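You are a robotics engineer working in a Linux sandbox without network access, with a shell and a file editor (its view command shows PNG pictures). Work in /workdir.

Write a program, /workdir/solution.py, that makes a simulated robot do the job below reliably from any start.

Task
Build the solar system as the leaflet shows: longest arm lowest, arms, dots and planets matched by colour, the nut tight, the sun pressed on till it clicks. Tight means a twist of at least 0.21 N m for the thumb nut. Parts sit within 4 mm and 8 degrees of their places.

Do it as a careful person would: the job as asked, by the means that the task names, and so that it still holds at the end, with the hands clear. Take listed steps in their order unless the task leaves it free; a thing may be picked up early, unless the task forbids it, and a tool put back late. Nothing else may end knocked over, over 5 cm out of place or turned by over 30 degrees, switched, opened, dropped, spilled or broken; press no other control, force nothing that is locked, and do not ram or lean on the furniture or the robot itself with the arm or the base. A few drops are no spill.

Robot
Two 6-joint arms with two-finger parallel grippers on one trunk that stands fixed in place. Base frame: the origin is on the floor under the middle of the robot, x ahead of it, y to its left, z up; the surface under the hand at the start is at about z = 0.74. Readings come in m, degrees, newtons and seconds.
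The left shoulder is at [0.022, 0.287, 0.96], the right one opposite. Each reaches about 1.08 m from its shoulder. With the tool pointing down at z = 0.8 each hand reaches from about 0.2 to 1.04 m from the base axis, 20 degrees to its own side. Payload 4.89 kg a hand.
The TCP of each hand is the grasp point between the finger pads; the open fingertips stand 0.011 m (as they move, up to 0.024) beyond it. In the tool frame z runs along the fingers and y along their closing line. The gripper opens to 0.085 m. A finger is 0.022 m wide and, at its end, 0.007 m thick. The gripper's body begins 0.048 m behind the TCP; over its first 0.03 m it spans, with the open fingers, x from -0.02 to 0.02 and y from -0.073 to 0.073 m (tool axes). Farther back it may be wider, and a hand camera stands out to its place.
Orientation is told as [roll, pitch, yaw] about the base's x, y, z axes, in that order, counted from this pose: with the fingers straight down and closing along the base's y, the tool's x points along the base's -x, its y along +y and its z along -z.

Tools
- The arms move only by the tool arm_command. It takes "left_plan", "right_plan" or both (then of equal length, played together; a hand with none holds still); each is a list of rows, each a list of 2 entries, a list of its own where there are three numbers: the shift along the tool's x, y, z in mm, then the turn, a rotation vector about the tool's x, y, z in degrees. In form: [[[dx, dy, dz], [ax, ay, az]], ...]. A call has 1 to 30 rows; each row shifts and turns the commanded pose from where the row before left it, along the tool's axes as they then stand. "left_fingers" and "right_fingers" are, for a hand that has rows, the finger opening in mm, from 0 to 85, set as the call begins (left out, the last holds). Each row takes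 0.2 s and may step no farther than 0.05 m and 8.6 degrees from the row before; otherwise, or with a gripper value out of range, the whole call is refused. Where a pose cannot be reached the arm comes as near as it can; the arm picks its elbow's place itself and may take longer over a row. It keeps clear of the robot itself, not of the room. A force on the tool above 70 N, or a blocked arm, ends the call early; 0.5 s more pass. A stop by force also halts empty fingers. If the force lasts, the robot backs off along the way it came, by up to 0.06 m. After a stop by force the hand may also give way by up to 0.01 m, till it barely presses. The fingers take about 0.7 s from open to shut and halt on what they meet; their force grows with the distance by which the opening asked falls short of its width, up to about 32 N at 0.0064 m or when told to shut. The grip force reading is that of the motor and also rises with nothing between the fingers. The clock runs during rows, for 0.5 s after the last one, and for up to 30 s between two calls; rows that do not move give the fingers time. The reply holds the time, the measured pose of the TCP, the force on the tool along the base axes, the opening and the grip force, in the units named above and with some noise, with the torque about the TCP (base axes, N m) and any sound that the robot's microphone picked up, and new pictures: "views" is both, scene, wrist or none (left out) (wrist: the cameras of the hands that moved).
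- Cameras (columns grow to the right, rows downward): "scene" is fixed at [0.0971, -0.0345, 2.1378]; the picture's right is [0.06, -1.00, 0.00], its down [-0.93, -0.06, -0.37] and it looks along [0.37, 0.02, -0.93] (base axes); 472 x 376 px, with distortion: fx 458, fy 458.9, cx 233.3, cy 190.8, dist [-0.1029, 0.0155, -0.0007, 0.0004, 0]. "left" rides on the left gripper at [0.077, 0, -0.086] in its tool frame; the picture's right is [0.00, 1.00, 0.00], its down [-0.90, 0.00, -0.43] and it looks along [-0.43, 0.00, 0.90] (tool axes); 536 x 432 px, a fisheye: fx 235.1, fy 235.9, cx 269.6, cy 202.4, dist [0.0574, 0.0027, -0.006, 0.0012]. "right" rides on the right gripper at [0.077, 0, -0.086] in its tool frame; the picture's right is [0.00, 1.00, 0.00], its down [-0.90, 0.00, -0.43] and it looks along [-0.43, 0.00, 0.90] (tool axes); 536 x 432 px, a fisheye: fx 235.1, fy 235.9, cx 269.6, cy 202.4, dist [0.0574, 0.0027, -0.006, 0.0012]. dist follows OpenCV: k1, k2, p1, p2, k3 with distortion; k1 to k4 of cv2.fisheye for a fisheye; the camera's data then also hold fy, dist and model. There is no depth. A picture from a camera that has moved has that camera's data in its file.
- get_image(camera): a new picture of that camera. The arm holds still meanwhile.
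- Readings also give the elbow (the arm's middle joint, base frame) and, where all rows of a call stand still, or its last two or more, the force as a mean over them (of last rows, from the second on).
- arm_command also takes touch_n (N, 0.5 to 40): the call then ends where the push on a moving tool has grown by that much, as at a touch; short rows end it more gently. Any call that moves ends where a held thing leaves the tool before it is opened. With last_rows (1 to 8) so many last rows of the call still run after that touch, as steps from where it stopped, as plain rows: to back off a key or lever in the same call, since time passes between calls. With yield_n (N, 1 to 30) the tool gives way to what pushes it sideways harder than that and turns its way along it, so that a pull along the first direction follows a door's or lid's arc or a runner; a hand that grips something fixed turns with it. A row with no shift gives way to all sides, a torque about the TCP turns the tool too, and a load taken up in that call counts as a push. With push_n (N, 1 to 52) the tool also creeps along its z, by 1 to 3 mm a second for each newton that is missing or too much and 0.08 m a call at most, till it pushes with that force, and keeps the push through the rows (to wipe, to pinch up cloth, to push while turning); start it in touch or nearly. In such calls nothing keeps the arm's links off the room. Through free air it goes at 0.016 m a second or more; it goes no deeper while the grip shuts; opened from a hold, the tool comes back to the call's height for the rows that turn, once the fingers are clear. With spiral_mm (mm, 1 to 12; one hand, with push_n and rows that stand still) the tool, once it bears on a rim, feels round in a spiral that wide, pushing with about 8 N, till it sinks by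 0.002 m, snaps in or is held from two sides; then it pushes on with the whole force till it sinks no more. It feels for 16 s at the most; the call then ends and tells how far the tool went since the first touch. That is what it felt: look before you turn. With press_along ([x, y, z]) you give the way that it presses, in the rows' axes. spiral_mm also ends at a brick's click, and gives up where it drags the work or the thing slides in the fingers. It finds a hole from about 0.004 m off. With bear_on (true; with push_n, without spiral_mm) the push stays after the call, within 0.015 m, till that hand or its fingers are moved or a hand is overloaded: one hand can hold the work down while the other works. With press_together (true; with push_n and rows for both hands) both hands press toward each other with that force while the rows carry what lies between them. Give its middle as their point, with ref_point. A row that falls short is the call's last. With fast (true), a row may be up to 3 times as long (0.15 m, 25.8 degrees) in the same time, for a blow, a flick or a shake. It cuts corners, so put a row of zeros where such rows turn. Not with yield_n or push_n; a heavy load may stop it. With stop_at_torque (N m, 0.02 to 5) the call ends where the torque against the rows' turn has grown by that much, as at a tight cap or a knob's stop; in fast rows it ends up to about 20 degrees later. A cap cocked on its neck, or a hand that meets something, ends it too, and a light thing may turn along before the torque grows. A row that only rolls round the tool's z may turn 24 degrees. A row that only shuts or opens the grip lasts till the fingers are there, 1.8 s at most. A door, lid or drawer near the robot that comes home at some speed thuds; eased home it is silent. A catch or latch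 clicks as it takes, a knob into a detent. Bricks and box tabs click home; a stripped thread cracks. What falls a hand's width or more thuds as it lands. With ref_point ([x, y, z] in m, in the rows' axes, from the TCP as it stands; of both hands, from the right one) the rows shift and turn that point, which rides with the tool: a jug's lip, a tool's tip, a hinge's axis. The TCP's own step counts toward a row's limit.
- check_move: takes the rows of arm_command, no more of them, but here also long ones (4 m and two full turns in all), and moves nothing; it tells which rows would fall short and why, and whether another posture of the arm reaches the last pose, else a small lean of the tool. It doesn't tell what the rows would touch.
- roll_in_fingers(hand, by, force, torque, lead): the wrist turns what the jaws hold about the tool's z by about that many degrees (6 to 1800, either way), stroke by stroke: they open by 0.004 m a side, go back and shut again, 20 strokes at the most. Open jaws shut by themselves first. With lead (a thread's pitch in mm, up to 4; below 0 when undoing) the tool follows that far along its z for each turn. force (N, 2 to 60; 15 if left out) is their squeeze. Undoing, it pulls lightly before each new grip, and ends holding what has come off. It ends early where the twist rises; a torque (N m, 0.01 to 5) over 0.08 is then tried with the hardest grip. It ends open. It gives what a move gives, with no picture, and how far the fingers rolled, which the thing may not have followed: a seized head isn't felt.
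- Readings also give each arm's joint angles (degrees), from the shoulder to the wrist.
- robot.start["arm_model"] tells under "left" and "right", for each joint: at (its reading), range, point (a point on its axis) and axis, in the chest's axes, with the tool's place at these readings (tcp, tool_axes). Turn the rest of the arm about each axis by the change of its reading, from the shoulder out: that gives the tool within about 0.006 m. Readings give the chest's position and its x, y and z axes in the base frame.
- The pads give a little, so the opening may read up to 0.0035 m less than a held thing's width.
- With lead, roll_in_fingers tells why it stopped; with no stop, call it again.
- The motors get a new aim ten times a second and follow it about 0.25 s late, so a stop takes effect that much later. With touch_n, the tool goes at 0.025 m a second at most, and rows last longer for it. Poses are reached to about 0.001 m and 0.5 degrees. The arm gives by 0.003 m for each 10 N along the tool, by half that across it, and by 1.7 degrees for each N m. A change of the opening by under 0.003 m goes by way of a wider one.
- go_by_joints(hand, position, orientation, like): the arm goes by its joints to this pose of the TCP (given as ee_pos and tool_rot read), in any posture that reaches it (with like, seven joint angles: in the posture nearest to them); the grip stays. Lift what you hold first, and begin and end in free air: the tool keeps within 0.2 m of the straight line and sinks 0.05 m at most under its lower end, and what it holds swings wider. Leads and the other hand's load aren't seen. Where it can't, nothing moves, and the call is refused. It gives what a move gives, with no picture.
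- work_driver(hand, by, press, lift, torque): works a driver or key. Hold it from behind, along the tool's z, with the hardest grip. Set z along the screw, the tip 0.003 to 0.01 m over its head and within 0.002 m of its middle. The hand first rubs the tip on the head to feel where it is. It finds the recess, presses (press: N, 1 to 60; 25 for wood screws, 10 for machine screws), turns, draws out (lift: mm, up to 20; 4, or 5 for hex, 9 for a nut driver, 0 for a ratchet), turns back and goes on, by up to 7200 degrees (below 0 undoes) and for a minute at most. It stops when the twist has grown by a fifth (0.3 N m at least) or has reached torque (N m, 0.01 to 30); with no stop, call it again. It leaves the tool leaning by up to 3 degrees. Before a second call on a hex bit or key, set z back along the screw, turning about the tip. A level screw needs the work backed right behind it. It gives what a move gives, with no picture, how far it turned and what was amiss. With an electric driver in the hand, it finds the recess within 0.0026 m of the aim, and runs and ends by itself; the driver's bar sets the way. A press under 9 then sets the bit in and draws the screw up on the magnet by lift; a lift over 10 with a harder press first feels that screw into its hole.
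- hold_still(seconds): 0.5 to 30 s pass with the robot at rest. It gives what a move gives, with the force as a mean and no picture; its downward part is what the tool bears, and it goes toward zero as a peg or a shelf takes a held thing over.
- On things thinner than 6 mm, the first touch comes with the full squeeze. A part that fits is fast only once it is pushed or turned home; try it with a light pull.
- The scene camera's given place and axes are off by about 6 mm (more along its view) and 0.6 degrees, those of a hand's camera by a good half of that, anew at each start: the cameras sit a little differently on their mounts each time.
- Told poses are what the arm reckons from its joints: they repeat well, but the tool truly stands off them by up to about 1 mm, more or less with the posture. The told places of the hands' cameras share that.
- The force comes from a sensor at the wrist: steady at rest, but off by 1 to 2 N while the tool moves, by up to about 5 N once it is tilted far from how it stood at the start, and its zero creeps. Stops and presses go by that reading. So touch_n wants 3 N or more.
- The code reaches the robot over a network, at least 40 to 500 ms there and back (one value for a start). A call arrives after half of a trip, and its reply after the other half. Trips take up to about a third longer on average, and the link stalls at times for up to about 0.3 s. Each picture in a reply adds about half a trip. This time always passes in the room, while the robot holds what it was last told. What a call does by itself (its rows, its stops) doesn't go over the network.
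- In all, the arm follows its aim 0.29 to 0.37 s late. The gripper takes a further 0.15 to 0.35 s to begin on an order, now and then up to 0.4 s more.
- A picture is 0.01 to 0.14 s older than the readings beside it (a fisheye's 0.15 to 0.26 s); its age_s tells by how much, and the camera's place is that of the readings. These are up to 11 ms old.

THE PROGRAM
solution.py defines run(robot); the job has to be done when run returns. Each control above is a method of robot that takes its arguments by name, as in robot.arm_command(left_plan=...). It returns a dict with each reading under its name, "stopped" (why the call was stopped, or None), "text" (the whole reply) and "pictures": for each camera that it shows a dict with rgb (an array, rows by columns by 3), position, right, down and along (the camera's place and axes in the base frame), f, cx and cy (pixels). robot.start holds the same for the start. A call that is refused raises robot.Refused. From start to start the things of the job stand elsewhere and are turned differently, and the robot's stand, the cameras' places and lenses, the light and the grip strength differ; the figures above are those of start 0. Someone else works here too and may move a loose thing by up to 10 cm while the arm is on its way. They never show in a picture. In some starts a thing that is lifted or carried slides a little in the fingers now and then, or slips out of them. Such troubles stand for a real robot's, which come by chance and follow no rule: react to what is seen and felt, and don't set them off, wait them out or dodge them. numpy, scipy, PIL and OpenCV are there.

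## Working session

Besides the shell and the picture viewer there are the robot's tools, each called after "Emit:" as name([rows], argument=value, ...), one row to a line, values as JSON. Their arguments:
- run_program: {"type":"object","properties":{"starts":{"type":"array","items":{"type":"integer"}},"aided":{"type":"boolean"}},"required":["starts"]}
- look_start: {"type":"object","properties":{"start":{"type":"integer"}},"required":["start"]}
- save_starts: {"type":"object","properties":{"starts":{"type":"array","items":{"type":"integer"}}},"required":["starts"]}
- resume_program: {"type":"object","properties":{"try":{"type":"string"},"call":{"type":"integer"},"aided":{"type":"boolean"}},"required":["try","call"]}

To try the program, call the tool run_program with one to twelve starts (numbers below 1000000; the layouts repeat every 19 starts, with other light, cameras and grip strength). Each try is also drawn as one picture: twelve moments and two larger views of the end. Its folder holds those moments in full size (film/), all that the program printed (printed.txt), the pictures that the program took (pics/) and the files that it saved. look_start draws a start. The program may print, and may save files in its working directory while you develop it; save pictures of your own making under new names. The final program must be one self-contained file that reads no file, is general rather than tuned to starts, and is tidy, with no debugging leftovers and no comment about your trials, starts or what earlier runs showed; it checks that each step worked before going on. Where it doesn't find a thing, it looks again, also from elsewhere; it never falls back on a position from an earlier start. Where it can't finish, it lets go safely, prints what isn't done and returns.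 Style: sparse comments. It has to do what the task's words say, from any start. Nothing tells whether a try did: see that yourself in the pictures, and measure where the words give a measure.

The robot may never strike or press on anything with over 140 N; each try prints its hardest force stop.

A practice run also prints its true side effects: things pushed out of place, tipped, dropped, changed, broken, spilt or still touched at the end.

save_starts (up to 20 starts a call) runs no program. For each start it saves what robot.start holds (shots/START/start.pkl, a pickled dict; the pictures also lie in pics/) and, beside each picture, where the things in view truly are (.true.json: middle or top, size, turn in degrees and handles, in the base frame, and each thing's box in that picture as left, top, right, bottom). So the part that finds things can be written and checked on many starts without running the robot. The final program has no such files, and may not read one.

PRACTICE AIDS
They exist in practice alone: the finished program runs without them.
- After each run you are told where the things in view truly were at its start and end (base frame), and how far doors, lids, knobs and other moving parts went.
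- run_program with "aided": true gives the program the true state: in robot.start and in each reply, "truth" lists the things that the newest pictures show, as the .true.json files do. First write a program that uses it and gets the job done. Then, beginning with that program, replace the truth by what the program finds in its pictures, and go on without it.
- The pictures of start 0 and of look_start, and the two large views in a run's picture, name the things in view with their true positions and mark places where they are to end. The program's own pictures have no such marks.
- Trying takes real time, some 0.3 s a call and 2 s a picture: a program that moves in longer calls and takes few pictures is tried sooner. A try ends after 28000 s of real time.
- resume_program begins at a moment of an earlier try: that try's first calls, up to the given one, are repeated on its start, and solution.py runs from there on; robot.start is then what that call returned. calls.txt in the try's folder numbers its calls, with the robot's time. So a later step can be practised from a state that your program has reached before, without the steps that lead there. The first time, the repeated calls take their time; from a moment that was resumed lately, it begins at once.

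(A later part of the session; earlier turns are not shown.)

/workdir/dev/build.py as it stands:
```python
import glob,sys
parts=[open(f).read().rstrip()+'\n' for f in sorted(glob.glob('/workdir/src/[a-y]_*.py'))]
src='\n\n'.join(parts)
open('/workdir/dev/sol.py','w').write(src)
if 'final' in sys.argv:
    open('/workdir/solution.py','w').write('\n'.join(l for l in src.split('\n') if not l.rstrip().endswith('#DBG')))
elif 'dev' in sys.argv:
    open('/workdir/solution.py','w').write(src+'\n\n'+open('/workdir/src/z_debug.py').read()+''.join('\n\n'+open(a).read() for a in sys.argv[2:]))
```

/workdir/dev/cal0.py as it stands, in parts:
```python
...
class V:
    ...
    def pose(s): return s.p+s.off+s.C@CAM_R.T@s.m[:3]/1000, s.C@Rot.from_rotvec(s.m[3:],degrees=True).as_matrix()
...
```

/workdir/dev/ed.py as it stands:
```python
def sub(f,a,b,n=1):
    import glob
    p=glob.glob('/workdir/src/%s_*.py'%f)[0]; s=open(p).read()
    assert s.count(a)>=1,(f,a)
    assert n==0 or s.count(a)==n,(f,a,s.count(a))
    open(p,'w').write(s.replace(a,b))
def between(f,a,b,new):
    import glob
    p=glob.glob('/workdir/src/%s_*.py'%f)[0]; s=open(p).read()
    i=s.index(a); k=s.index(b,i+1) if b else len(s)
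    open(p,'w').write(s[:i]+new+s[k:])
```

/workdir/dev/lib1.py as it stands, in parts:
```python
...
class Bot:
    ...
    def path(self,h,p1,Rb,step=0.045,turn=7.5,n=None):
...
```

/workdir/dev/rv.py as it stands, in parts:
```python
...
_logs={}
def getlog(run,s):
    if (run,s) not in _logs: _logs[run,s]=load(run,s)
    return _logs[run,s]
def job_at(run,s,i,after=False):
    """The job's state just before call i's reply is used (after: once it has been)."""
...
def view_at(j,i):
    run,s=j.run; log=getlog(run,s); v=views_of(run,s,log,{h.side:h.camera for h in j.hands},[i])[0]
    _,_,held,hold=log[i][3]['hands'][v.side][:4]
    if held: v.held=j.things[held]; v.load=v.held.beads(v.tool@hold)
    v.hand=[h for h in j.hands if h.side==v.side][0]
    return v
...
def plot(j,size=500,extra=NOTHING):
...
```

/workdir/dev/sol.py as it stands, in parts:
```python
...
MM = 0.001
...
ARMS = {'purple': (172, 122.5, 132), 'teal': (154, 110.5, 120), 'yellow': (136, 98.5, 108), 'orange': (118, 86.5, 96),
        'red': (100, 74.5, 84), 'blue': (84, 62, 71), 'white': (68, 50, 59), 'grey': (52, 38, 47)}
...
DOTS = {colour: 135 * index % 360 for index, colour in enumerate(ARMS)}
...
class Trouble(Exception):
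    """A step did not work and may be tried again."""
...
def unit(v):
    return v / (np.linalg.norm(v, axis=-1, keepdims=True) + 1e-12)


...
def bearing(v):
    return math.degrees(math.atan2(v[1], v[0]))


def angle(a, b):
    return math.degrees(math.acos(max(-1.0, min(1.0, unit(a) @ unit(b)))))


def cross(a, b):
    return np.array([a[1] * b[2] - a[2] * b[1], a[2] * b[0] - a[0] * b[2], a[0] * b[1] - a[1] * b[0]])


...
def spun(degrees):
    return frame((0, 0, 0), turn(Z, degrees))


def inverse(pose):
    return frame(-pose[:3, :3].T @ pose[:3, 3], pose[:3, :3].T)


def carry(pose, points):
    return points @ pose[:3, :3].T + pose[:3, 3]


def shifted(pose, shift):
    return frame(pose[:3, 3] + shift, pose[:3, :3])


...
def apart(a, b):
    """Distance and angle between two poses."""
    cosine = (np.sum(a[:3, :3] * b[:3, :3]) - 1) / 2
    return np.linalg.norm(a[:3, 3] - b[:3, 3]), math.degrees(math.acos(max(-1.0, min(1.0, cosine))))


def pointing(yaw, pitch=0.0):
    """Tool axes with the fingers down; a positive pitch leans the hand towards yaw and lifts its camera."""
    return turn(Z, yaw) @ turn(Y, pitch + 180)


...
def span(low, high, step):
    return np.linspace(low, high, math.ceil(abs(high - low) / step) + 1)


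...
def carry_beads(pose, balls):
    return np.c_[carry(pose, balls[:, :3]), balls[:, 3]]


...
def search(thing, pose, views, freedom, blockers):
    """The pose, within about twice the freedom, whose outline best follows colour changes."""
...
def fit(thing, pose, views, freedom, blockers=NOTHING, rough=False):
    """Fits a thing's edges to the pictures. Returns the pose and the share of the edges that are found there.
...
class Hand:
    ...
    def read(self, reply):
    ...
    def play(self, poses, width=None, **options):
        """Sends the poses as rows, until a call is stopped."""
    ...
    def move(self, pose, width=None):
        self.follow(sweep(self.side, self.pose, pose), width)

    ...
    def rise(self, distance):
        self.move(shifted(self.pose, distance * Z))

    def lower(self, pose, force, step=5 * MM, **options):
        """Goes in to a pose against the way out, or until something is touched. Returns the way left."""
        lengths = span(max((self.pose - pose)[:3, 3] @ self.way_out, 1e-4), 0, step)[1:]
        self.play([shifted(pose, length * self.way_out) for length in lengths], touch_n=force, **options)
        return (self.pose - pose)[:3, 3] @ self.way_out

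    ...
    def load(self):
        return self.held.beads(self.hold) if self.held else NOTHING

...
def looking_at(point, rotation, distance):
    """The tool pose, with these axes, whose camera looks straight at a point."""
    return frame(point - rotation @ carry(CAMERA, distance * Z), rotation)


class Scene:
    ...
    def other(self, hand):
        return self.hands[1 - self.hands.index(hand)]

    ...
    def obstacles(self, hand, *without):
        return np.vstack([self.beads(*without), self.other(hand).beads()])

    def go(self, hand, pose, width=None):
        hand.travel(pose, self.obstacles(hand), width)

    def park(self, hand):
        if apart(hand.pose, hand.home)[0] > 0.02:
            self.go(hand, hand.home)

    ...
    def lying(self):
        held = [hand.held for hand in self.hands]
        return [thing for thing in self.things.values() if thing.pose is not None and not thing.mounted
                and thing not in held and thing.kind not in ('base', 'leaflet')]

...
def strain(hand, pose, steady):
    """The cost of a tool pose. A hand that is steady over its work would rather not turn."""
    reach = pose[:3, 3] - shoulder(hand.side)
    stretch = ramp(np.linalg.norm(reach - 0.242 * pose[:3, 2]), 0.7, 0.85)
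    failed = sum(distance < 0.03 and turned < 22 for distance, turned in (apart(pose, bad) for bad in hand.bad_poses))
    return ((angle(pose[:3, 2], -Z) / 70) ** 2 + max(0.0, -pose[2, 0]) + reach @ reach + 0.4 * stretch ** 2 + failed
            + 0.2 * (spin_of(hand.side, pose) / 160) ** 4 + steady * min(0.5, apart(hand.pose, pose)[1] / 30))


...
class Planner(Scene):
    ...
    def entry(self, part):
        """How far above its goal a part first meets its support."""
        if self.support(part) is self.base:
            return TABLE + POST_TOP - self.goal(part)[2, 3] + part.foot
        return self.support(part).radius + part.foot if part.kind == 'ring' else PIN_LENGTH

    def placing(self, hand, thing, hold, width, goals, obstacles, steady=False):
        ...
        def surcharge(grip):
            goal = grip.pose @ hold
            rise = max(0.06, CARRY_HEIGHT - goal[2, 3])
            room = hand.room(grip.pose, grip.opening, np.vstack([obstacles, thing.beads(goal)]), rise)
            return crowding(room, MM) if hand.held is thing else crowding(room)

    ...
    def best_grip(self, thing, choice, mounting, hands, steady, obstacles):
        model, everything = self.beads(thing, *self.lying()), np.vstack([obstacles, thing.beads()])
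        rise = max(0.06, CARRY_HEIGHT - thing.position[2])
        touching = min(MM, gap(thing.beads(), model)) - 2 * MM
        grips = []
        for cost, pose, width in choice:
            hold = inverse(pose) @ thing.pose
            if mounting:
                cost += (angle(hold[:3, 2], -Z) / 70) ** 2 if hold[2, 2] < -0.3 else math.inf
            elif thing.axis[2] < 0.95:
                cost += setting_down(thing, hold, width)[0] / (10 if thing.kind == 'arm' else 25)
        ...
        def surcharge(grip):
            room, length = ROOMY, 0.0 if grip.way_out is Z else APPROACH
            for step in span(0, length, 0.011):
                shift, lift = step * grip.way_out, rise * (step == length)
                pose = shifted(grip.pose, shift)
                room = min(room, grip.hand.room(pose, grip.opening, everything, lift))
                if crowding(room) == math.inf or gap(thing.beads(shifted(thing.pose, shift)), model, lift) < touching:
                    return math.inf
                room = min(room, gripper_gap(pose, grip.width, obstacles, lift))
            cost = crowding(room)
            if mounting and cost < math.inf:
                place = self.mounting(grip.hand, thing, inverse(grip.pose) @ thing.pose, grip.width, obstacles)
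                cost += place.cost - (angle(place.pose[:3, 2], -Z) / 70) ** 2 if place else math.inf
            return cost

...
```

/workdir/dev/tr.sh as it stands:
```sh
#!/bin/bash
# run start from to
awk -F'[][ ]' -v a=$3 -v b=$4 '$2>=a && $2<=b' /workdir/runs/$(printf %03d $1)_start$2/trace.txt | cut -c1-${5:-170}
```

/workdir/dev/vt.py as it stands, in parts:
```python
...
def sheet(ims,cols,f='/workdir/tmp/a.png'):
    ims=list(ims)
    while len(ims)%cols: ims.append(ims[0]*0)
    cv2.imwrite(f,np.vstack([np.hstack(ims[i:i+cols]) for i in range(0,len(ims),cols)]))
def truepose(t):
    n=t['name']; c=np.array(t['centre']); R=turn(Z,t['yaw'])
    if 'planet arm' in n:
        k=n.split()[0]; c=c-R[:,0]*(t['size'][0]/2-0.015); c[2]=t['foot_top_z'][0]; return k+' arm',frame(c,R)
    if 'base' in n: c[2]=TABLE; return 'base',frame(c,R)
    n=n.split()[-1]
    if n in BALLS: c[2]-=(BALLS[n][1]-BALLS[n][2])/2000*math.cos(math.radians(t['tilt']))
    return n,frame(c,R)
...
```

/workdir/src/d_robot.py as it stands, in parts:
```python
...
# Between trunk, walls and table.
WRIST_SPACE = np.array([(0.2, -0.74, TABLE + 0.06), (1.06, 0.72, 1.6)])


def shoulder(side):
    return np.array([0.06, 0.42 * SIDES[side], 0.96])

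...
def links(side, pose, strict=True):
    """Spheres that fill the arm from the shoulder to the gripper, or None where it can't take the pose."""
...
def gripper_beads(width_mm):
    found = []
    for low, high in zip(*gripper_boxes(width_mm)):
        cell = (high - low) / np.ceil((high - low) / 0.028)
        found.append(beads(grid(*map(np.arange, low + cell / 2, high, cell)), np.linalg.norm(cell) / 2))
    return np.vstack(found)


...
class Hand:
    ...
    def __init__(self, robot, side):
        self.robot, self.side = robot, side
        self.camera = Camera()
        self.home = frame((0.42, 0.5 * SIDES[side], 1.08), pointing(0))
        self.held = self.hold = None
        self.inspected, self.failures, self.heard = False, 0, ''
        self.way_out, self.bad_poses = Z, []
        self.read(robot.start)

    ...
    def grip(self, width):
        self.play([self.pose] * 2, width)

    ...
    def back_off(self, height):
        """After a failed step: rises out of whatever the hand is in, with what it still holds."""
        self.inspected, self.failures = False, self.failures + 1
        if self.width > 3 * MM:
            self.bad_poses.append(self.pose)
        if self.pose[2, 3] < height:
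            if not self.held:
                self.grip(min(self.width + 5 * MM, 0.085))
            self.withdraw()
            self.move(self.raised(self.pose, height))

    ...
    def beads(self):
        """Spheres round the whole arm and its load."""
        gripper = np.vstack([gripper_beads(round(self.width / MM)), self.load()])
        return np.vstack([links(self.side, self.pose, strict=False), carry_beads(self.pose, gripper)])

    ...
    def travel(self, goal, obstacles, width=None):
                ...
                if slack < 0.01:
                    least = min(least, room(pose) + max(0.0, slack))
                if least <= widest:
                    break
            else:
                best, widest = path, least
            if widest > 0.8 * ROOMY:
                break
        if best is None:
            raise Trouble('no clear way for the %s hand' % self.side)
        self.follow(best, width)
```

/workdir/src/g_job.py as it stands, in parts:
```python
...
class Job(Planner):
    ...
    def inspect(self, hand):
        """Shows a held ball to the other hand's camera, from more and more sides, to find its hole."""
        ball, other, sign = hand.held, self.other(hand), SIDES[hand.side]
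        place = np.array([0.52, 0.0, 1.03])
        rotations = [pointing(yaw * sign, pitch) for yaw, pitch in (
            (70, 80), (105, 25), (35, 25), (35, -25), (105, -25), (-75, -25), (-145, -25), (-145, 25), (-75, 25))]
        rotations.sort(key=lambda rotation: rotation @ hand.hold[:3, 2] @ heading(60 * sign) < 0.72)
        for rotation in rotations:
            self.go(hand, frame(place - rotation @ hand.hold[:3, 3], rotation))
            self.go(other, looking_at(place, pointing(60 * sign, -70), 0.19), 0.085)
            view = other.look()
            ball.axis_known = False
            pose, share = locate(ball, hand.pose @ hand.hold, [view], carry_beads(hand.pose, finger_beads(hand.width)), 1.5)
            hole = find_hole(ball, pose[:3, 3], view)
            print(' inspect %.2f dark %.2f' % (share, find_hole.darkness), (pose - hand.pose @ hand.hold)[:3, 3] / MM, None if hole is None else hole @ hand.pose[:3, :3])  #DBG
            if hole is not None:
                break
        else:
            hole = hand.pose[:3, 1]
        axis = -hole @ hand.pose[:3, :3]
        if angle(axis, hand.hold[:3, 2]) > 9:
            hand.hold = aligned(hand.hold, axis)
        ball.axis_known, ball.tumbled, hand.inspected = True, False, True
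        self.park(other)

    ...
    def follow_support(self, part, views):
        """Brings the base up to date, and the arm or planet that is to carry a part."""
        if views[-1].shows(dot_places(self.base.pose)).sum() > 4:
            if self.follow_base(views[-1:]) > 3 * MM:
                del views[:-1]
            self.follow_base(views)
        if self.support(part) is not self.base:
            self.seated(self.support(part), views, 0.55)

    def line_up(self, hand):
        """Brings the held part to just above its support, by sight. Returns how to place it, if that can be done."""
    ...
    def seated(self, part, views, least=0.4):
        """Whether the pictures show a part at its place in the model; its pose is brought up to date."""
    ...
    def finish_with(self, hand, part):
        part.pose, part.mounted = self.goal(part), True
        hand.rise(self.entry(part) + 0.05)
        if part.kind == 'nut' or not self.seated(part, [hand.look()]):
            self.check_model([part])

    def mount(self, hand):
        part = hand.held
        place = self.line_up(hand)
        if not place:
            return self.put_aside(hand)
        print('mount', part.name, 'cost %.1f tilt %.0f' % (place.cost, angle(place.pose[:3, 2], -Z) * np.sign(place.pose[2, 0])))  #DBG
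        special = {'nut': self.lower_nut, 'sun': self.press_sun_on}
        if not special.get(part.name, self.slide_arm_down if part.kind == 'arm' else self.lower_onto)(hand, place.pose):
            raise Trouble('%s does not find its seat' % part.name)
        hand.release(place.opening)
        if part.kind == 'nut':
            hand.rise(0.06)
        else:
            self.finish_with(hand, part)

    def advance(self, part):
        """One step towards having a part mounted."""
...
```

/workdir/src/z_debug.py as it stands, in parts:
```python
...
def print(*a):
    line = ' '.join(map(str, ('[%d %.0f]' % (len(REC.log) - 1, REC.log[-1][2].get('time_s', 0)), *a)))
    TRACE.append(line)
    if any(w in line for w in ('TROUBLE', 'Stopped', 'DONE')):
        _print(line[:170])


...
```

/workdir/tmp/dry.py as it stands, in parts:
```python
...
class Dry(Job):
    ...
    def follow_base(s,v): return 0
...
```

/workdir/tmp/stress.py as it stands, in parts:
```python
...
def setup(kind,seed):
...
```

```bash
cd /workdir && cat > tmp/e.py <<'E'
import sys; sys.path.insert(0,'dev')
from ed import *
sub('d','''        self.held = self.hold = None
''','''        self.parked = np.vstack([links(side, self.home), carry_beads(self.home, gripper_beads(85))])
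        self.held = self.hold = None
''')
sub('d','self.bad_poses.append(self.pose)','self.mishaps.append(Mishap(self.pose, 0.03, 1.0))')
sub('d','self.way_out, self.bad_poses = Z, []','self.way_out, self.mishaps = Z, []')
sub('d','''        if best is None:
            raise Trouble('no clear''','''        if best is None:
            self.mishaps.append(Mishap(goal, 0.2, 3.0))
            raise Trouble('no clear''')
sub('d','''(1.06, 0.72, 1.6)])
''','''(1.06, 0.72, 1.6)])

# A tool pose at which something went wrong, and the extra cost of like poses within a distance of it.
Mishap = collections.namedtuple('Mishap', 'pose distance cost')
''')
sub('f','''    failed = sum(distance < 0.03 and turned < 22 for distance, turned in (apart(pose, bad) for bad in hand.bad_poses))
''','''    failed = sum(mishap.cost for mishap in hand.mishaps if np.less(apart(pose, mishap.pose), (mishap.distance, 22)).all())
''')
sub('f','''            room = hand.room(grip.pose, grip.opening, np.vstack([obstacles, thing.beads(goal)]), rise)
''','''            everything = np.vstack([obstacles, thing.beads(goal), self.other(hand).parked])
            room = hand.room(grip.pose, grip.opening, everything, rise)
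''')
sub('f','''        model, everything = self.beads(thing, *self.lying()), np.vstack([obstacles, thing.beads()])
''','''        model = self.beads(thing, *self.lying())
        everything = {hand: np.vstack([obstacles, thing.beads(), self.other(hand).parked]) for hand in hands}
''')
sub('f','grip.hand.room(pose, grip.opening, everything, lift)','grip.hand.room(pose, grip.opening, everything[grip.hand], lift)')
E
grep -q Mishap src/d_robot.py || python3 tmp/e.py; python3 dev/build.py; cat > tmp/t3.py <<'E'
import sys; sys.path.insert(0,'tmp'); sys.path.insert(0,'dev')
from stress import *
from rv import plot
ims=[]
for kind,seed in (('arm',11),('arm',13),('arm',24),('arm',30),('ball',53),('ball',41)):
    j,t,f=setup(kind,seed); print(seed,t.name,t.position,t.axis); ims.append(plot(j,480,t.beads()[::6]))
sheet(ims,3)
E
python3 tmp/t3.py
```

```text
11 teal arm [0.52 0.25 0.75] [0.83 0.56 0.  ]
13 white arm [ 0.49 -0.02  0.75] [-0.33 -0.94  0.  ]
24 yellow arm [0.69 0.08 0.75] [ 0.97 -0.24  0.  ]
30 teal arm [0.45 0.19 0.75] [0.61 0.79 0.  ]
53 nut [ 0.53 -0.14  0.75] [0. 0. 1.]
41 sun [ 0.6  -0.03  0.76] [0. 0. 1.]
```

View /workdir/tmp/a.png

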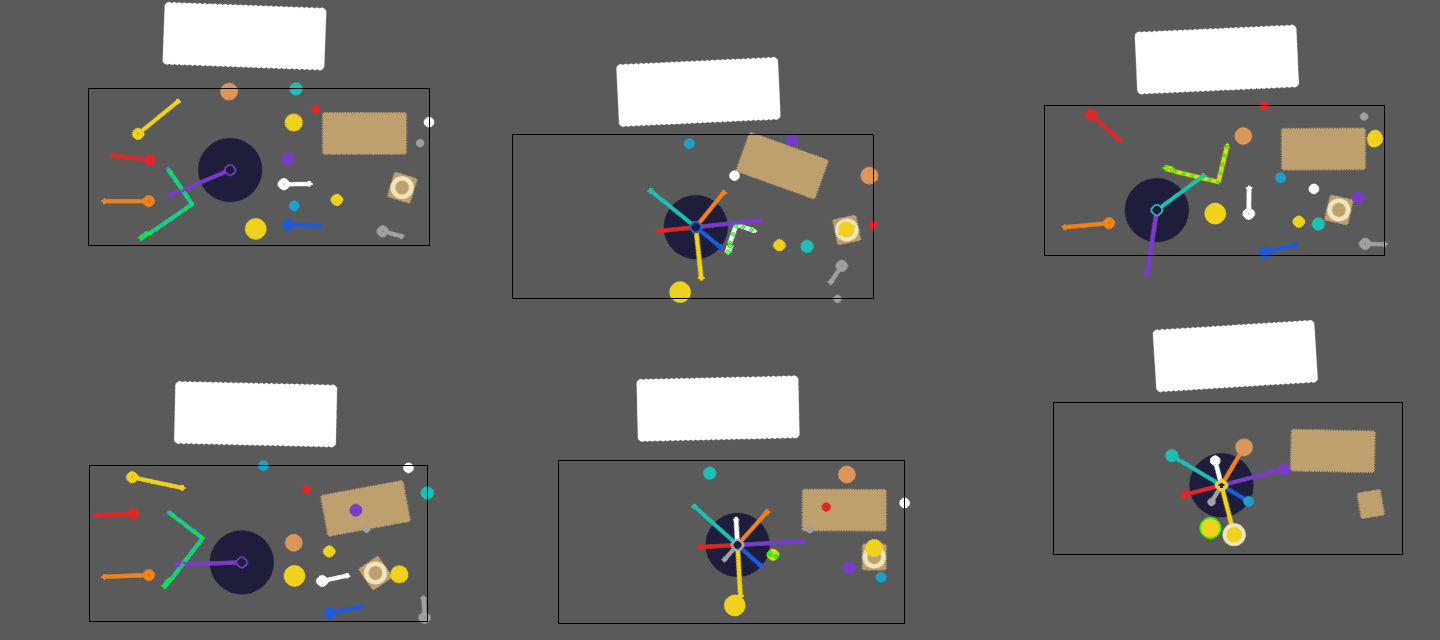

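```bash
cd /workdir && cat > tmp/e.py <<'E'
import sys; sys.path.insert(0,'dev')
from ed import *
sub('g','''            self.go(other, looking_at(place, pointing(60 * sign, -70), 0.19), 0.085)
''','''            self.go(other, max(lookouts, key=lambda pose: other.room(pose, 0.085, self.obstacles(other))), 0.085)
''')
sub('g','''        rotations = [pointing(yaw * sign''','''        lookouts = [looking_at(place, pointing(60 * sign, -70), distance) for distance in span(0.19, 0.25, 0.01)]
        rotations = [pointing(yaw * sign''')
E
grep -q lookouts src/g_job.py || python3 tmp/e.py; python3 dev/build.py; cat > tmp/ang.py <<'E'
import sys,re; sys.path.insert(0,'dev')
from rv import *
for d in sorted(glob.glob(sys.argv[1])):
    run,s=map(int,re.findall(r'\d+',d))
    if not os.path.exists(d+'/log.pkl') or 'DONE' not in open(d+'/trace.txt').read(): continue
    log=load(run,s); T={}; hist={c:[] for c in ARMS}
    for i,e in enumerate(log):
        for t in e[2].get('truth') or []: T[truepose(t)[0]]=t
        for c in ARMS:
            if e[3] and e[3]['poses'][c+' arm'][1] and c+' arm' in T and any(c in t['name'] for t in e[2].get('truth') or []):
                a=(T[c+' arm']['yaw']-T['base']['yaw']-DOTS[c]+180)%360-180
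                if not hist[c] or abs(a-hist[c][-1][1])>0.7: hist[c].append((i,round(a,1)))
    print(run,s,' '.join(c[0]+':'+'>'.join(('%.1f'%a if k==0 else '%.1f@%d'%(a,i)) for k,(i,a) in enumerate(h)) for c,h in hist.items() if h))
E
python3 tmp/ang.py 'runs/01[1-5]_start*'
```

```text
11 16 p:0.0 t:0.0>1.0@134>0.0@236>1.0@237 y:0.0>1.0@134>0.0@135>1.0@235>0.0@236>1.0@237 o:0.0>1.0@235>0.0@236>1.0@237 r:0.0>1.0@177>0.0@236>1.0@237 b:0.0>-1.0@236>0.0@237 w:0.0
11 2 p:0.0 t:0.0 y:0.0>1.0@153>0.0@154 o:0.0>-1.0@256 r:0.0>1.0@196>0.0@287 b:0.0>-1.0@256 w:0.0>-1.0@256
11 3 p:0.0 t:0.0>1.0@137>0.0@176>1.0@197>0.0@235 y:0.0>1.0@136>2.0@156>1.0@234 o:0.0>1.0@197>0.0@216 r:0.0>1.0@177>0.0@236 b:0.0>1.0@196>0.0@236 w:0.0
11 7 p:0.0>1.0@252 t:0.0>1.0@252 y:0.0>1.0@151>0.0@250>1.0@252 o:0.0>1.0@252 r:0.0>1.0@193>0.0@232>1.0@252 b:0.0>1.0@252 w:0.0>-1.0@251>0.0@252 g:0.0
12 100 p:0.0 t:0.0 y:0.0>1.0@136>0.0@522 o:0.0>1.0@193>2.0@503>1.0@512 r:0.0>-1.0@349>0.0@492>1.0@503>0.0@513>1.0@514>0.0@515>1.0@597>0.0@602>1.0@605>0.0@606
12 103 p:0.0 t:0.0>1.0@155 y:0.0>1.0@176 o:0.0 r:0.0>1.0@218 b:0.0>1.0@348>0.0@349 w:0.0>1.0@348>0.0@349 g:-2.0
12 105 p:0.0 t:0.0>1.0@202 y:0.0>1.0@265 o:0.0>1.0@286>0.0@305 r:0.0>1.0@305>0.0@372 b:0.0>1.0@326>0.0@372 w:0.0
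12 106 p:0.0 t:0.0>1.0@397>2.0@1088>1.0@1176>0.0@1238 y:0.0>1.0@288>2.0@1088>1.0@1176>0.0@1188 o:0.0>1.0@397>2.0@1088>1.0@1157>0.0@1176 r:0.0>1.0@397>2.0@1088>1.0@1175>0.0@1176 b:0.0>1.0@666>0.0@667>1.0@993>0.0@995>1.0@1046>0.0@1047>1.0@1087>0.0@1088>1.0@1138>0.0@1139 w:0.0>1.0@994>0.0@995
12 95 p:0.0 t:0.0>1.0@725>0.0@749>1.0@761>0.0@762 r:1.0>0.0@647>1.0@667>0.0@668>1.0@749>0.0@761>1.0@762>0.0@812>1.0@813>0.0@824>1.0@825>0.0@852 b:0.0>1.0@667>0.0@668 w:-180.0>-179.0@749>-180.0@824>-179.0@825>-180.0@852
12 96 p:0.0 t:0.0 y:0.0>1.0@174>0.0@175>1.0@195>0.0@237 o:0.0 r:0.0 b:0.0 w:0.0 g:-1.0
13 107 p:0.0 t:0.0>1.0@289>0.0@290>1.0@650>0.0@996>1.0@1134>0.0@1135>1.0@1146>0.0@1147 y:0.0>1.0@248>0.0@651>1.0@652>0.0@996>1.0@1134>0.0@1135 o:0.0>-1.0@1016>0.0@1017>1.0@1147 r:0.0>1.0@289>0.0@651>1.0@707>0.0@1073>1.0@1085>0.0@1086>1.0@1134>0.0@1135 b:0.0>1.0@309>0.0@557>1.0@707>0.0@708>1.0@804>0.0@1016 w:0.0>1.0@695>0.0@696>1.0@707>0.0@804 g:1.0>0.0@571>1.0@575>0.0@660
13 108 p:0.0 t:0.0>1.0@172>0.0@192>1.0@193>0.0@315>2.0@369>1.0@450 y:0.0>1.0@192 o:0.0>-1.0@450 r:0.0>1.0@314>2.0@369 b:0.0 w:0.0 g:0.0
13 109 p:0.0 t:0.0>1.0@271>0.0@272 y:1.0 o:0.0>1.0@328 r:0.0>1.0@348 b:0.0>1.0@368>0.0@388 w:1.0
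13 110 p:0.0 t:0.0>1.0@309>0.0@347>1.0@366>0.0@442 y:0.0>1.0@308>0.0@450 o:0.0 r:0.0 b:0.0 w:0.0
13 112 p:0.0 t:0.0>-1.0@1107>0.0@1181 y:0.0>1.0@470>0.0@489>1.0@490>0.0@1037 o:0.0 b:0.0>-1.0@469>0.0@470 w:0.0>-2.0@664>-1.0@701>0.0@976
13 113 p:0.0 t:0.0>1.0@116>0.0@1004>1.0@1005>0.0@1022>-1.0@1237>0.0@1238>-1.0@1249>0.0@1250>1.0@1316>0.0@1364 y:0.0>1.0@135>0.0@1022>-1.0@1237>0.0@1238>-1.0@1249>0.0@1250 o:0.0>1.0@157>0.0@507>1.0@556>0.0@838>1.0@1238>0.0@1249>1.0@1250>0.0@1303>1.0@1304>0.0@1315>1.0@1316>0.0@1364>1.0@1365 r:0.0>1.0@195>0.0@495>1.0@1084>0.0@1129>1.0@1141>0.0@1199>1.0@1210>0.0@1211>-1.0@1237>0.0@1238>-1.0@1249>0.0@1250>-1.0@1303>0.0@1315>-1.0@1364 b:0.0>1.0@255>0.0@495>1.0@700>0.0@701>1.0@838>0.0@839>1.0@840>0.0@841>1.0@853>0.0@1005>1.0@1022>0.0@1023>1.0@1237>0.0@1238>1.0@1249>0.0@1250>1.0@1303>0.0@1304>1.0@1315>0.0@1316>1.0@1364>0.0@1365 w:0.0>1.0@839>0.0@841>1.0@1022>0.0@1085
13 97 p:0.0 t:0.0 y:0.0>1.0@290>0.0@291 o:0.0 r:0.0>1.0@386>0.0@439>1.0@482>0.0@484 b:0.0 w:0.0 g:-1.0
13 99 p:0.0>1.0@128 t:0.0>1.0@115 y:0.0>1.0@301>0.0@302>1.0@465>0.0@466>-1.0@486>0.0@503>-1.0@742 r:0.0>-1.0@657>0.0@658 w:0.0>-1.0@657>0.0@658
14 114 p:0.0 t:0.0 y:0.0>1.0@246 o:0.0 r:0.0>1.0@288>0.0@419 b:0.0 w:0.0
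14 120 p:0.0 t:0.0>1.0@190>0.0@507 y:1.0>2.0@190>1.0@209>2.0@210>1.0@447>0.0@515 o:0.0>1.0@211>0.0@507 r:1.0>0.0@286>1.0@287>2.0@288>1.0@448>2.0@449>1.0@457 b:0.0 w:0.0>1.0@383>0.0@384>1.0@448>0.0@457
14 121 p:0.0 t:0.0 y:0.0>1.0@538 o:0.0>-1.0@439>0.0@460 r:0.0 b:-1.0>0.0@459>1.0@538>0.0@547 w:1.0>2.0@538 g:0.0
14 130 p:0.0 t:0.0>1.0@289>0.0@365>1.0@487>0.0@494>1.0@495>0.0@551 y:0.0>1.0@232>0.0@552 o:0.0 r:0.0 b:0.0 w:0.0
15 141 p:4.0 t:0.0>1.0@136>0.0@137 y:0.0>2.0@137>1.0@138 o:0.0 r:0.0>1.0@180 b:0.0>1.0@200>0.0@242 w:0.0
15 145 p:0.0 t:0.0>1.0@131>0.0@295 y:0.0>1.0@150 o:0.0 r:0.0>1.0@192 b:0.0 w:0.0 g:1.0>0.0@403
15 147 p:0.0 t:0.0>1.0@132>0.0@250 y:0.0>1.0@152 o:0.0>1.0@172>0.0@173>1.0@192>0.0@193 r:0.0>1.0@192 b:0.0>1.0@214>0.0@233 w:0.0>1.0@232>0.0@233
15 148 p:0.0 t:0.0 y:0.0>1.0@137>0.0@239 o:0.0 r:0.0>1.0@177>0.0@238 b:0.0>-1.0@239 w:0.0
15 150 p:0.0 t:0.0 y:0.0>1.0@141 o:0.0 r:0.0>1.0@184>0.0@203 b:0.0 w:0.0
15 151 p:0.0 t:0.0 y:0.0>1.0@135>0.0@259 o:0.0 r:0.0>1.0@193 b:0.0 w:0.0
```

```bash
cd /workdir && bash dev/tr.sh 15 141 56 100 150; grep -E "purple|neptune" runs/015_start141/trace.txt | tail -9 | cut -c1-130; echo; grep -E "purple|neptune" runs/015_start150/trace.txt | grep -v hold | head -12 | cut -c1-130; echo; grep -E "white arm|grey arm" runs/012_start95/trace.txt | grep -v hold | cut -c1-130 | head -20; python3 - <<'E'
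import sys; sys.path.insert(0,'dev')
from rv import *
log=load(15,150); last=None
for i,e in enumerate(log):
    for t in e[2].get('truth') or []:
        if 'neptune' in t['name'] and i>300 and (t['centre'],t['tilt'])!=last: last=(t['centre'],t['tilt']); print(i,last)
E
```

```text
[60 140] pick purple arm left mount cost 4.0 tilt -37 share 0.91 
[65 150]  hold purple arm 0.97/0.97 [-0.27 -0.02 -0.17] [-0.09 -0.   -0.11] 
[67 158]  hold purple arm 0.38/0.35 [-0.37  0.   -0.23] [0.14 0.   0.18] 
[69 160]  hold purple arm 0.40/0.36 [-0.05 -0.05 -0.03] [-0.01 -0.   -0.01] 
[70 161] mount purple arm cost 2.1 tilt -37
[72 171]   slide 76.0029750280693 [704.5 -50.8] [-0.1, -38.1, -35.8] [ 2.8 -0.5  3.1] 
[73 177]   slide 25.702975028069286 [704.6 -50.8] [-0.3, -38.1, -35.8] [ 4.5 -1.9  2.7] 
[74 180]   slide 5.402975028069301 [704.5 -50.9] [-0.2, -38.3, -35.8] [0.2 0.5 0.3] stopped in row 13 (left hand): the force on the tool changed by as
[74 180]  down 0 left 0.9 [0.2 0.5 0.3] [-0.35  0.26] [-0.7  -0.98 -0.37]
[77 185]  seated purple arm 0.94 [ 0.35 -0.08  0.25] [ 0.21 -0.01  3.43]
[81 197] pick teal arm left mount cost 2.1 tilt 45 share 0.91 
[86 207]  hold teal arm 0.99/0.98 [-0.02  0.03 -0.02] [ 0.42 -0.   -0.41] 
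[88 212]  hold teal arm 0.96/0.95 [0.16 0.13 0.13] [ 0.22 -0.   -0.21] 
[90 214]  hold teal arm 0.96/0.95 [-0.01 -0.   -0.  ] [-0.04  0.    0.04] 
[91 215] mount teal arm cost 1.1 tilt 45
[93 225]   slide 60.425338361358214 [711.1 -46.3] [0.1, 45.0, 88.5] [-0.2 -0.1  0.3] 
[94 231]   slide 8.025338361358214 [711.3 -46.4] [0.1, 45.0, 88.5] [-0.6 -0.4  0.1] 
[95 232]   slide 4.5253383613581555 [711.3 -46.7] [0.0, 45.1, 88.4] [-2.5  0.   7.9] 
[95 232]  down 0 left 0.0 [-2.5  0.   7.9] [ 0.45 -0.64] [ 0.    0.07 -0.13]
[98 237]  seated teal arm 0.97 [0.12 0.1  0.03] [0.05 0.02 0.01]
[330 1059] pick neptune right mount cost 1.5 tilt -0 share 1.00 
[335 1068]  hold neptune 1.00/1.00 [0.   0.67 0.  ] [0. 0. 0.] 
[337 1074]  hold neptune 1.00/1.00 [-0.59  0.49 -0.46] [0. 0. 0.] 
[337 1074]  seated purple arm 0.76 [-0.16  0.25 -0.19] [-0.2  -0.33  3.23]
[339 1076]  hold neptune 0.94/0.94 [-0.03  0.49 -0.03] [0. 0. 0.] 
[339 1076]  seated purple arm 0.75 [ 0.01  0.14 -0.54] [0.07 0.06 3.42]
[340 1078] mount neptune cost 0.6 tilt -0
[344 1086]  seated neptune 0.97 [ 0.02 -0.6  -0.27] [0. 0. 0.]
[446 1311]  seated neptune 0.97 [-0.25 -0.8   0.55] [0. 0. 0.]

[65 164] pick purple arm left mount cost 2.3 tilt 45 share 0.82 
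[75 185] mount purple arm cost 1.5 tilt 45
[82 209]  seated purple arm 0.85 [-0.26  0.16  0.17] [ 0.08 -0.04  0.03]
[336 1106] pick neptune right mount cost 1.3 tilt -0 share 0.97 
[343 1122]  seated purple arm 0.90 [-0.13 -0.05 -0.13] [ 0.22  0.06 -1.44]
[345 1125]  seated purple arm 0.86 [-0.15 -0.07 -0.15] [ 0.26  0.1  -1.47]
[346 1126] mount neptune cost 0.3 tilt -0
[350 1135]  seated neptune 0.87 [-0.12 -0.42  0.01] [0. 0. 0.]
[452 1367]  seated neptune 0.98 [ 1.71 -3.91  0.97] [0. 0. 0.]
[452 1367] TROUBLE neptune is not seen at its place
[477 1414] on model? neptune 0.77 [ 1.89 -3.5   1.33]
[481 1424] pick neptune right mount cost 0.6 tilt -0 share 0.94 

[654 1665] pick white arm right mount cost 2.5 tilt 35 share 0.91 
[664 1687] mount white arm cost 1.3 tilt 35
[670 1707]  seated white arm 0.84 [0.13 0.18 0.16] [ 0.03 -0.02 -0.05]
[674 1720] pick grey arm right mount cost 1.8 tilt 35 share 0.81 
[678 1730] TROUBLE (made) dropping grey arm [ 0.59 -0.4   0.82]
[680 1734] TROUBLE grey arm slipped out of the fingers
[713 1812] pick grey arm right mount cost 1.8 tilt 35 share 0.80 
[723 1835] mount grey arm cost 1.2 tilt 35
[729 1854]  seated grey arm 0.84 [-0.16  0.31 -0.03] [ 0.08  0.04 -0.12]
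301 ([0.843, -0.164, 0.755], 0)
339 ([0.843, -0.163, 0.755], 0)
340 ([0.843, -0.163, 0.81], 0)
342 ([0.415, -0.015, 0.959], 0)
344 ([0.416, -0.013, 0.924], 0)
345 ([0.416, -0.013, 0.925], 0)
346 ([0.416, -0.012, 0.913], 0)
347 ([0.415, -0.013, 0.9], 0)
484 ([0.415, -0.012, 0.9], 0)
485 ([0.414, -0.012, 0.954], 0)
487 ([0.52, -0.001, 1.031], 80)
488 ([0.52, -0.002, 1.031], 80)
490 ([0.52, -0.001, 1.031], 80)
491 ([0.413, -0.009, 0.959], 1)
493 ([0.415, -0.013, 0.924], 0)
495 ([0.415, -0.012, 0.913], 0)
496 ([0.416, -0.012, 0.9], 0)
497 ([0.415, -0.012, 0.9], 0)
```

```bash
cd /workdir && cat > tmp/e.py <<'E'
import sys; sys.path.insert(0,'dev')
from ed import *
sub('g','''        self.follow_base(views)
        lost =''','''        self.follow_base(views)
        for support in self.parts:
            if support.mounted and support not in parts:
                self.seated(support, views, 0.55)
        lost =''')
E
grep -q "support.mounted and support not in parts" src/g_job.py || python3 tmp/e.py; python3 dev/build.py; python3 dev/rv.py 15 3 1.7 280 141:65:purple_arm 141:67:purple_arm 141:69:purple_arm; python3 - <<'E'
import sys; sys.path.insert(0,'dev')
from rv import *
log=load(15,141)
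for i in (65,66,67,69,71,72):
    j=job_at(15,141,i,True); h=j.hands[0]; p=h.pose@h.hold
    for t in log[i][2].get('truth') or []:
        if 'purple' in t['name']: print(i,t['centre'],t['yaw'],t['tilt'],'mine',carry(p,np.array([.0815,0,.066])).round(4).tolist(),round(bearing(p[:,0]),1))
E
```

```text
65 [0.682, 0.302, 0.86] 84.0 0 mine [0.6818, 0.3023, 0.8609] 84.1
66 [0.739, -0.136, 1.008] -72.0 3 mine [0.7314, -0.1347, 1.0124] -75.4
67 [0.739, -0.135, 1.008] -72.0 3 mine [0.7312, -0.1349, 1.013] -75.6
69 [0.739, -0.135, 0.975] -72.0 3 mine [0.7311, -0.1347, 0.9798] -75.6
71 [0.738, -0.135, 0.942] -72.0 3 mine [0.7308, -0.134, 0.9468] -75.6
72 [0.737, -0.135, 0.896] -72.0 2 mine [0.7296, -0.1338, 0.9005] -75.9
```

View /workdir/tmp/a.png

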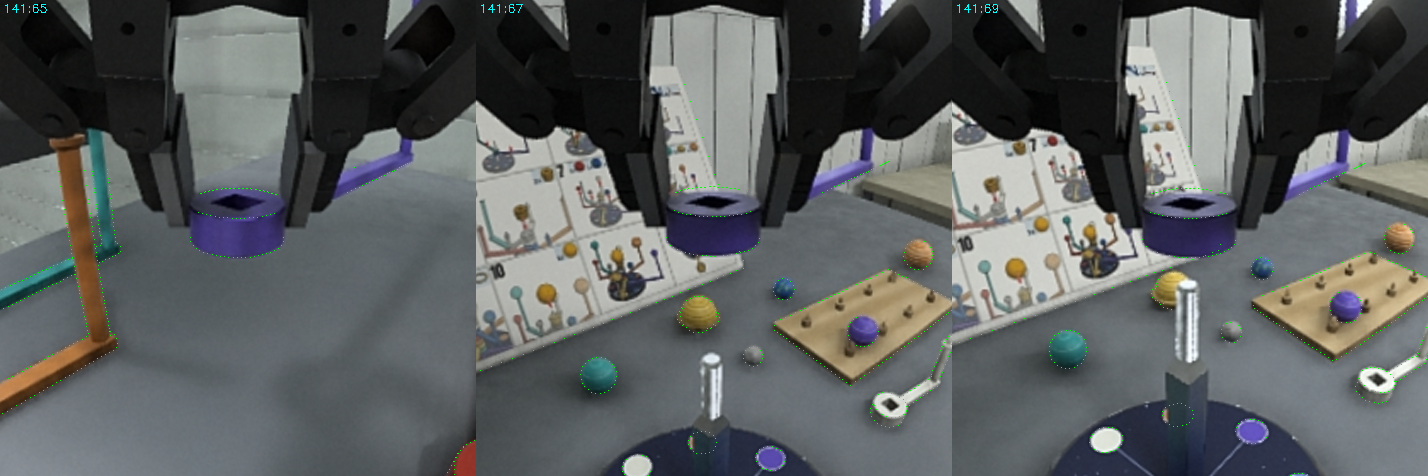

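```bash
cd /workdir && cat > tmp/t4.py <<'E'
import sys,re; sys.path.insert(0,'dev')
from rv import *
import rv
n=0
for d in sorted(glob.glob('runs/01[3-5]_start*')):
    run,s=map(int,re.findall(r'\d+',d))
    if not os.path.exists(d+'/log.pkl'): continue
    rv._logs.clear()
    for l in open(d+'/trace.txt'):
        m=re.match(r'\[(\d+) \d+\]  hold (\w+) arm ([\d.]+)/([\d.]+)',l)
        if not m or float(m[3])>0.68: continue
        i=int(m[1]); j=job_at(run,s,i); view=view_at(j,i); hand=view.hand; n+=1
        thing, closing = hand.held, view.tool[:3, 1]
        pinched = carry(hand.hold, thing.waist) if hand.width > 0.6 * thing.girth else 15 * MM * Z
        start, pivot = view.tool @ shifted(hand.hold, -pinched[1] * Y), carry(view.tool, pinched)
        sight = unit(pivot - view.eye)
        def about(axis): return np.r_[cross(np.radians(axis), start[:3, 3] - pivot) / MM, axis]
        across, centring, depth = (np.r_[v, 0, 0, 0] for v in (0.7 * cross(sight, closing), 0.35 * closing, sight))
        spin, droop = about(0.5 * start[:3, 2]), about(3 * closing)
        F=[fit(thing,start,[view],np.array(f),rough=True) for f in ([across,centring,spin],[4*across,centring,5*spin,depth],[3*across,centring,5*spin,depth,droop])]
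        tr=[t for t in getlog(run,s)[i][2].get('truth') or [] if m[2] in t['name']]
        if F[2][1]>max(F[0][1],F[1][1])+0.1 and tr:
            print(run,s,i,m[2],'w%.0f'%(hand.width/MM),'true tilt',tr[0]['tilt'],['%.2f y%.1f t%.1f'%(sh,(bearing(p[:,0])-tr[0]['yaw']+180)%360-180,angle(p[:3,2],Z)) for p,sh in F])
print(n)
E
timeout 550 python3 tmp/t4.py
```

```text
13 108 186 orange w30 true tilt 0 ['0.66 y-0.1 t0.2', '0.68 y-0.1 t0.2', '0.83 y0.1 t5.6']
13 108 246 red w30 true tilt 28 ['0.66 y-0.2 t27.8', '0.66 y-0.2 t27.8', '0.78 y0.6 t24.8']
13 113 245 white w30 true tilt 0 ['0.66 y1.2 t0.1', '0.77 y0.4 t0.1', '0.89 y0.6 t7.7']
13 113 248 white w30 true tilt 0 ['0.65 y1.1 t0.3', '0.67 y0.9 t0.3', '0.86 y0.4 t6.1']
13 97 359 red w30 true tilt 0 ['0.67 y-0.5 t0.3', '0.65 y-0.5 t0.3', '0.82 y-0.1 t5.9']
13 99 64 purple w30 true tilt 11 ['0.55 y-0.4 t0.1', '0.59 y1.0 t0.1', '0.86 y0.1 t7.2']
13 99 66 purple w30 true tilt 11 ['0.50 y-0.4 t0.4', '0.50 y1.0 t0.4', '0.83 y0.1 t7.0']
13 99 68 purple w30 true tilt 11 ['0.49 y-0.5 t0.3', '0.49 y-0.5 t0.3', '0.85 y-0.1 t7.6']
14 114 242 orange w29 true tilt 0 ['0.64 y-0.6 t0.3', '0.65 y-0.6 t0.3', '0.80 y-0.2 t5.8']
14 117 300 teal w8 true tilt 3 ['0.66 y-1.6 t0.2', '0.78 y-1.9 t0.2', '0.89 y0.1 t3.4']
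14 117 416 red w30 true tilt 0 ['0.66 y0.4 t0.1', '0.66 y0.4 t0.1', '0.79 y0.2 t2.8']
14 117 418 red w30 true tilt 0 ['0.67 y-0.1 t0.1', '0.66 y-0.1 t0.1', '0.81 y-0.2 t2.5']
14 121 122 purple w30 true tilt 0 ['0.68 y-0.4 t0.4', '0.69 y-0.2 t0.4', '0.80 y-0.1 t2.3']
14 121 435 blue w30 true tilt 0 ['0.65 y-0.5 t0.3', '0.66 y-0.4 t0.3', '0.78 y-0.3 t1.7']
15 147 89 orange w30 true tilt 0 ['0.68 y0.2 t0.3', '0.63 y0.2 t0.3', '0.98 y0.0 t4.5']
15 151 208 white w30 true tilt 0 ['0.62 y1.2 t0.3', '0.63 y0.7 t0.3', '0.81 y1.0 t4.7']
15 151 210 white w30 true tilt 0 ['0.65 y0.6 t0.3', '0.69 y0.3 t0.3', '0.85 y0.1 t4.8']
90
```

```bash
cd /workdir && python3 - <<'E'
import glob,re,numpy as np
Y=[]
for f in glob.glob('runs/01[3-5]_start*/trace.txt'):
    L=open(f).read().split('\n')
    for a,b in zip(L,L[1:]):
        if ' down ' in a and re.search(r'seated \w+ arm',b): Y.append((abs(float(b.split('[')[-1].strip(' ]').split()[-1])),f[5:17],b[:34]))
print(len(Y),np.percentile([y[0] for y in Y],[50,90,97]),sorted(Y)[-6:])
E
cat > tmp/e.py <<'E'
import sys; sys.path.insert(0,'dev')
from ed import *
sub('g','''    def mount(self, hand):
''','''    def square_up(self, arm, grip):
        """Turns a mounted arm to the middle of its hub's play."""
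        hand, goal = grip.hand, self.goal(arm)
        askew = bearing(arm.pose[:3, 0] @ goal[:3, :3])
        if abs(askew) > 1.5:
            self.park(self.other(hand))
            self.go(hand, shifted(grip.pose, self.entry(arm) * Z), grip.opening)
            if hand.lower(grip.pose, 5) < 2 * MM:
                hand.grip(0)
                hand.move(goal @ spun(-askew) @ inverse(goal) @ hand.pose)
                hand.grip(grip.opening)
            self.finish_with(hand, arm)

    def mount(self, hand):
''')
sub('g','''        if part.kind == 'nut':
            hand.rise(0.06)
        else:
            self.finish_with(hand, part)
''','''        if part.kind == 'nut':
            return hand.rise(0.06)
        self.finish_with(hand, part)
        if part.kind == 'arm':
            self.square_up(part, place)
''')
E
grep -q square_up src/g_job.py || python3 tmp/e.py; python3 dev/build.py; bash dev/tr.sh 15 151 339 470 120| grep -v -E "slide|hold|hole from|seated" | head -40; python3 dev/rv.py 15 4 1.2 300 151:345:venus 151:348:venus 151:336:venus:n 151:330:venus:n
```

```text
161 [0.19  0.63  1.276] [(1.23, '013_start107', '[333 820]  seated grey arm 0.75 [ '), (1.46, '013_start109', '[372 976]  seated white arm 0.86 ['), (1.56, '013_start99/', '[468 1226]  seated white arm 0.83 '), (1.71, '013_start97/', '[460 1197]  seated grey arm 0.72 ['), (1.9, '014_start121', '[463 1179]  seated white arm 0.89 '), (3.43, '015_start141', '[77 185]  seated purple arm 0.94 [')]
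[339 1137] aside venus [ 0.48 -0.24  0.76] cost 7.4 tilt 61
[345 1154] moved venus 0.11538461538461539 (np.float64(0.0), 0.0)
[345 1154] on model? venus 0.49 [  5.24  -4.08 -10.71]
[348 1162] moved venus 0.3827470257016857 (np.float64(0.0), 0.0)
[348 1162] on model? venus 0.38 [ -1.04 -11.42   9.68]
[353 1175] pick venus right mount cost 0.7 tilt -0 share 0.97 
[361 1195]  inspect 0.94 dark -0.02 [-0.02  0.37  0.06] None
[364 1201]  inspect 0.99 dark 0.06 [0.36 0.1  0.07] None
[366 1205]  inspect 0.94 dark 0.15 [ 0.04 -0.19 -0.05] [0.36 0.76 0.54]
[370 1215] aside venus [ 0.44 -0.3   0.77] cost 8.1 tilt 50
[378 1235] pick venus right mount cost 1.2 tilt -0 share 0.93 
[386 1255]  inspect 0.95 dark 0.14 [ 0.09 -1.06  0.15] None
[389 1264]  inspect 0.95 dark 0.00 [ 0.46  0.44 -0.46] None
[391 1268]  inspect 0.97 dark 0.04 [ 0.28 -0.01 -0.1 ] None
[393 1273]  inspect 1.00 dark 0.13 [ 0.41  0.11 -0.47] None
[395 1277]  inspect 0.89 dark 0.07 [ 0.56 -0.26 -0.16] None
[397 1282]  inspect 0.99 dark 0.04 [ 0.16 -0.05 -0.06] None
[399 1290]  inspect 0.99 dark 0.11 [0.73 0.63 0.14] None
[401 1294]  inspect 0.99 dark 0.26 [ 0.32 -0.84 -0.64] [-0.86  0.11 -0.5 ]
[405 1308] aside venus [ 0.48 -0.19  0.77] cost 7.0 tilt 90
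[411 1323] moved venus 1.0 (np.float64(0.014663547349895365), 0.0)
[411 1323] on model? venus 0.09 [0. 0. 0.]
[419 1343] pick venus right aside cost 4.3 tilt -20 share 0.99 
[427 1360] aside venus [ 0.44 -0.32  0.76] cost 7.6 tilt 86
[433 1377] moved venus 0.11761615064776398 (np.float64(0.0), 2.4148365394514667e-06)
[433 1377] on model? venus 0.09 [0. 0. 0.]
[437 1388] pick venus right mount cost 0.7 tilt -0 share 0.98 
[445 1407]  inspect 1.00 dark 0.03 [-0.05  0.18 -0.22] None
[447 1412]  inspect 0.97 dark 0.05 [-0.08  0.24  0.04] None
[449 1416]  inspect 0.99 dark 0.15 [ 0.01 -0.36 -0.1 ] [0.37 0.76 0.53]
[453 1426] aside venus [ 0.45 -0.16  0.77] cost 8.1 tilt 50
[461 1448] pick venus right mount cost 1.2 tilt 50 share 1.00 
[469 1469]  inspect 0.95 dark 0.10 [-0.04  0.39 -0.9 ] None
```

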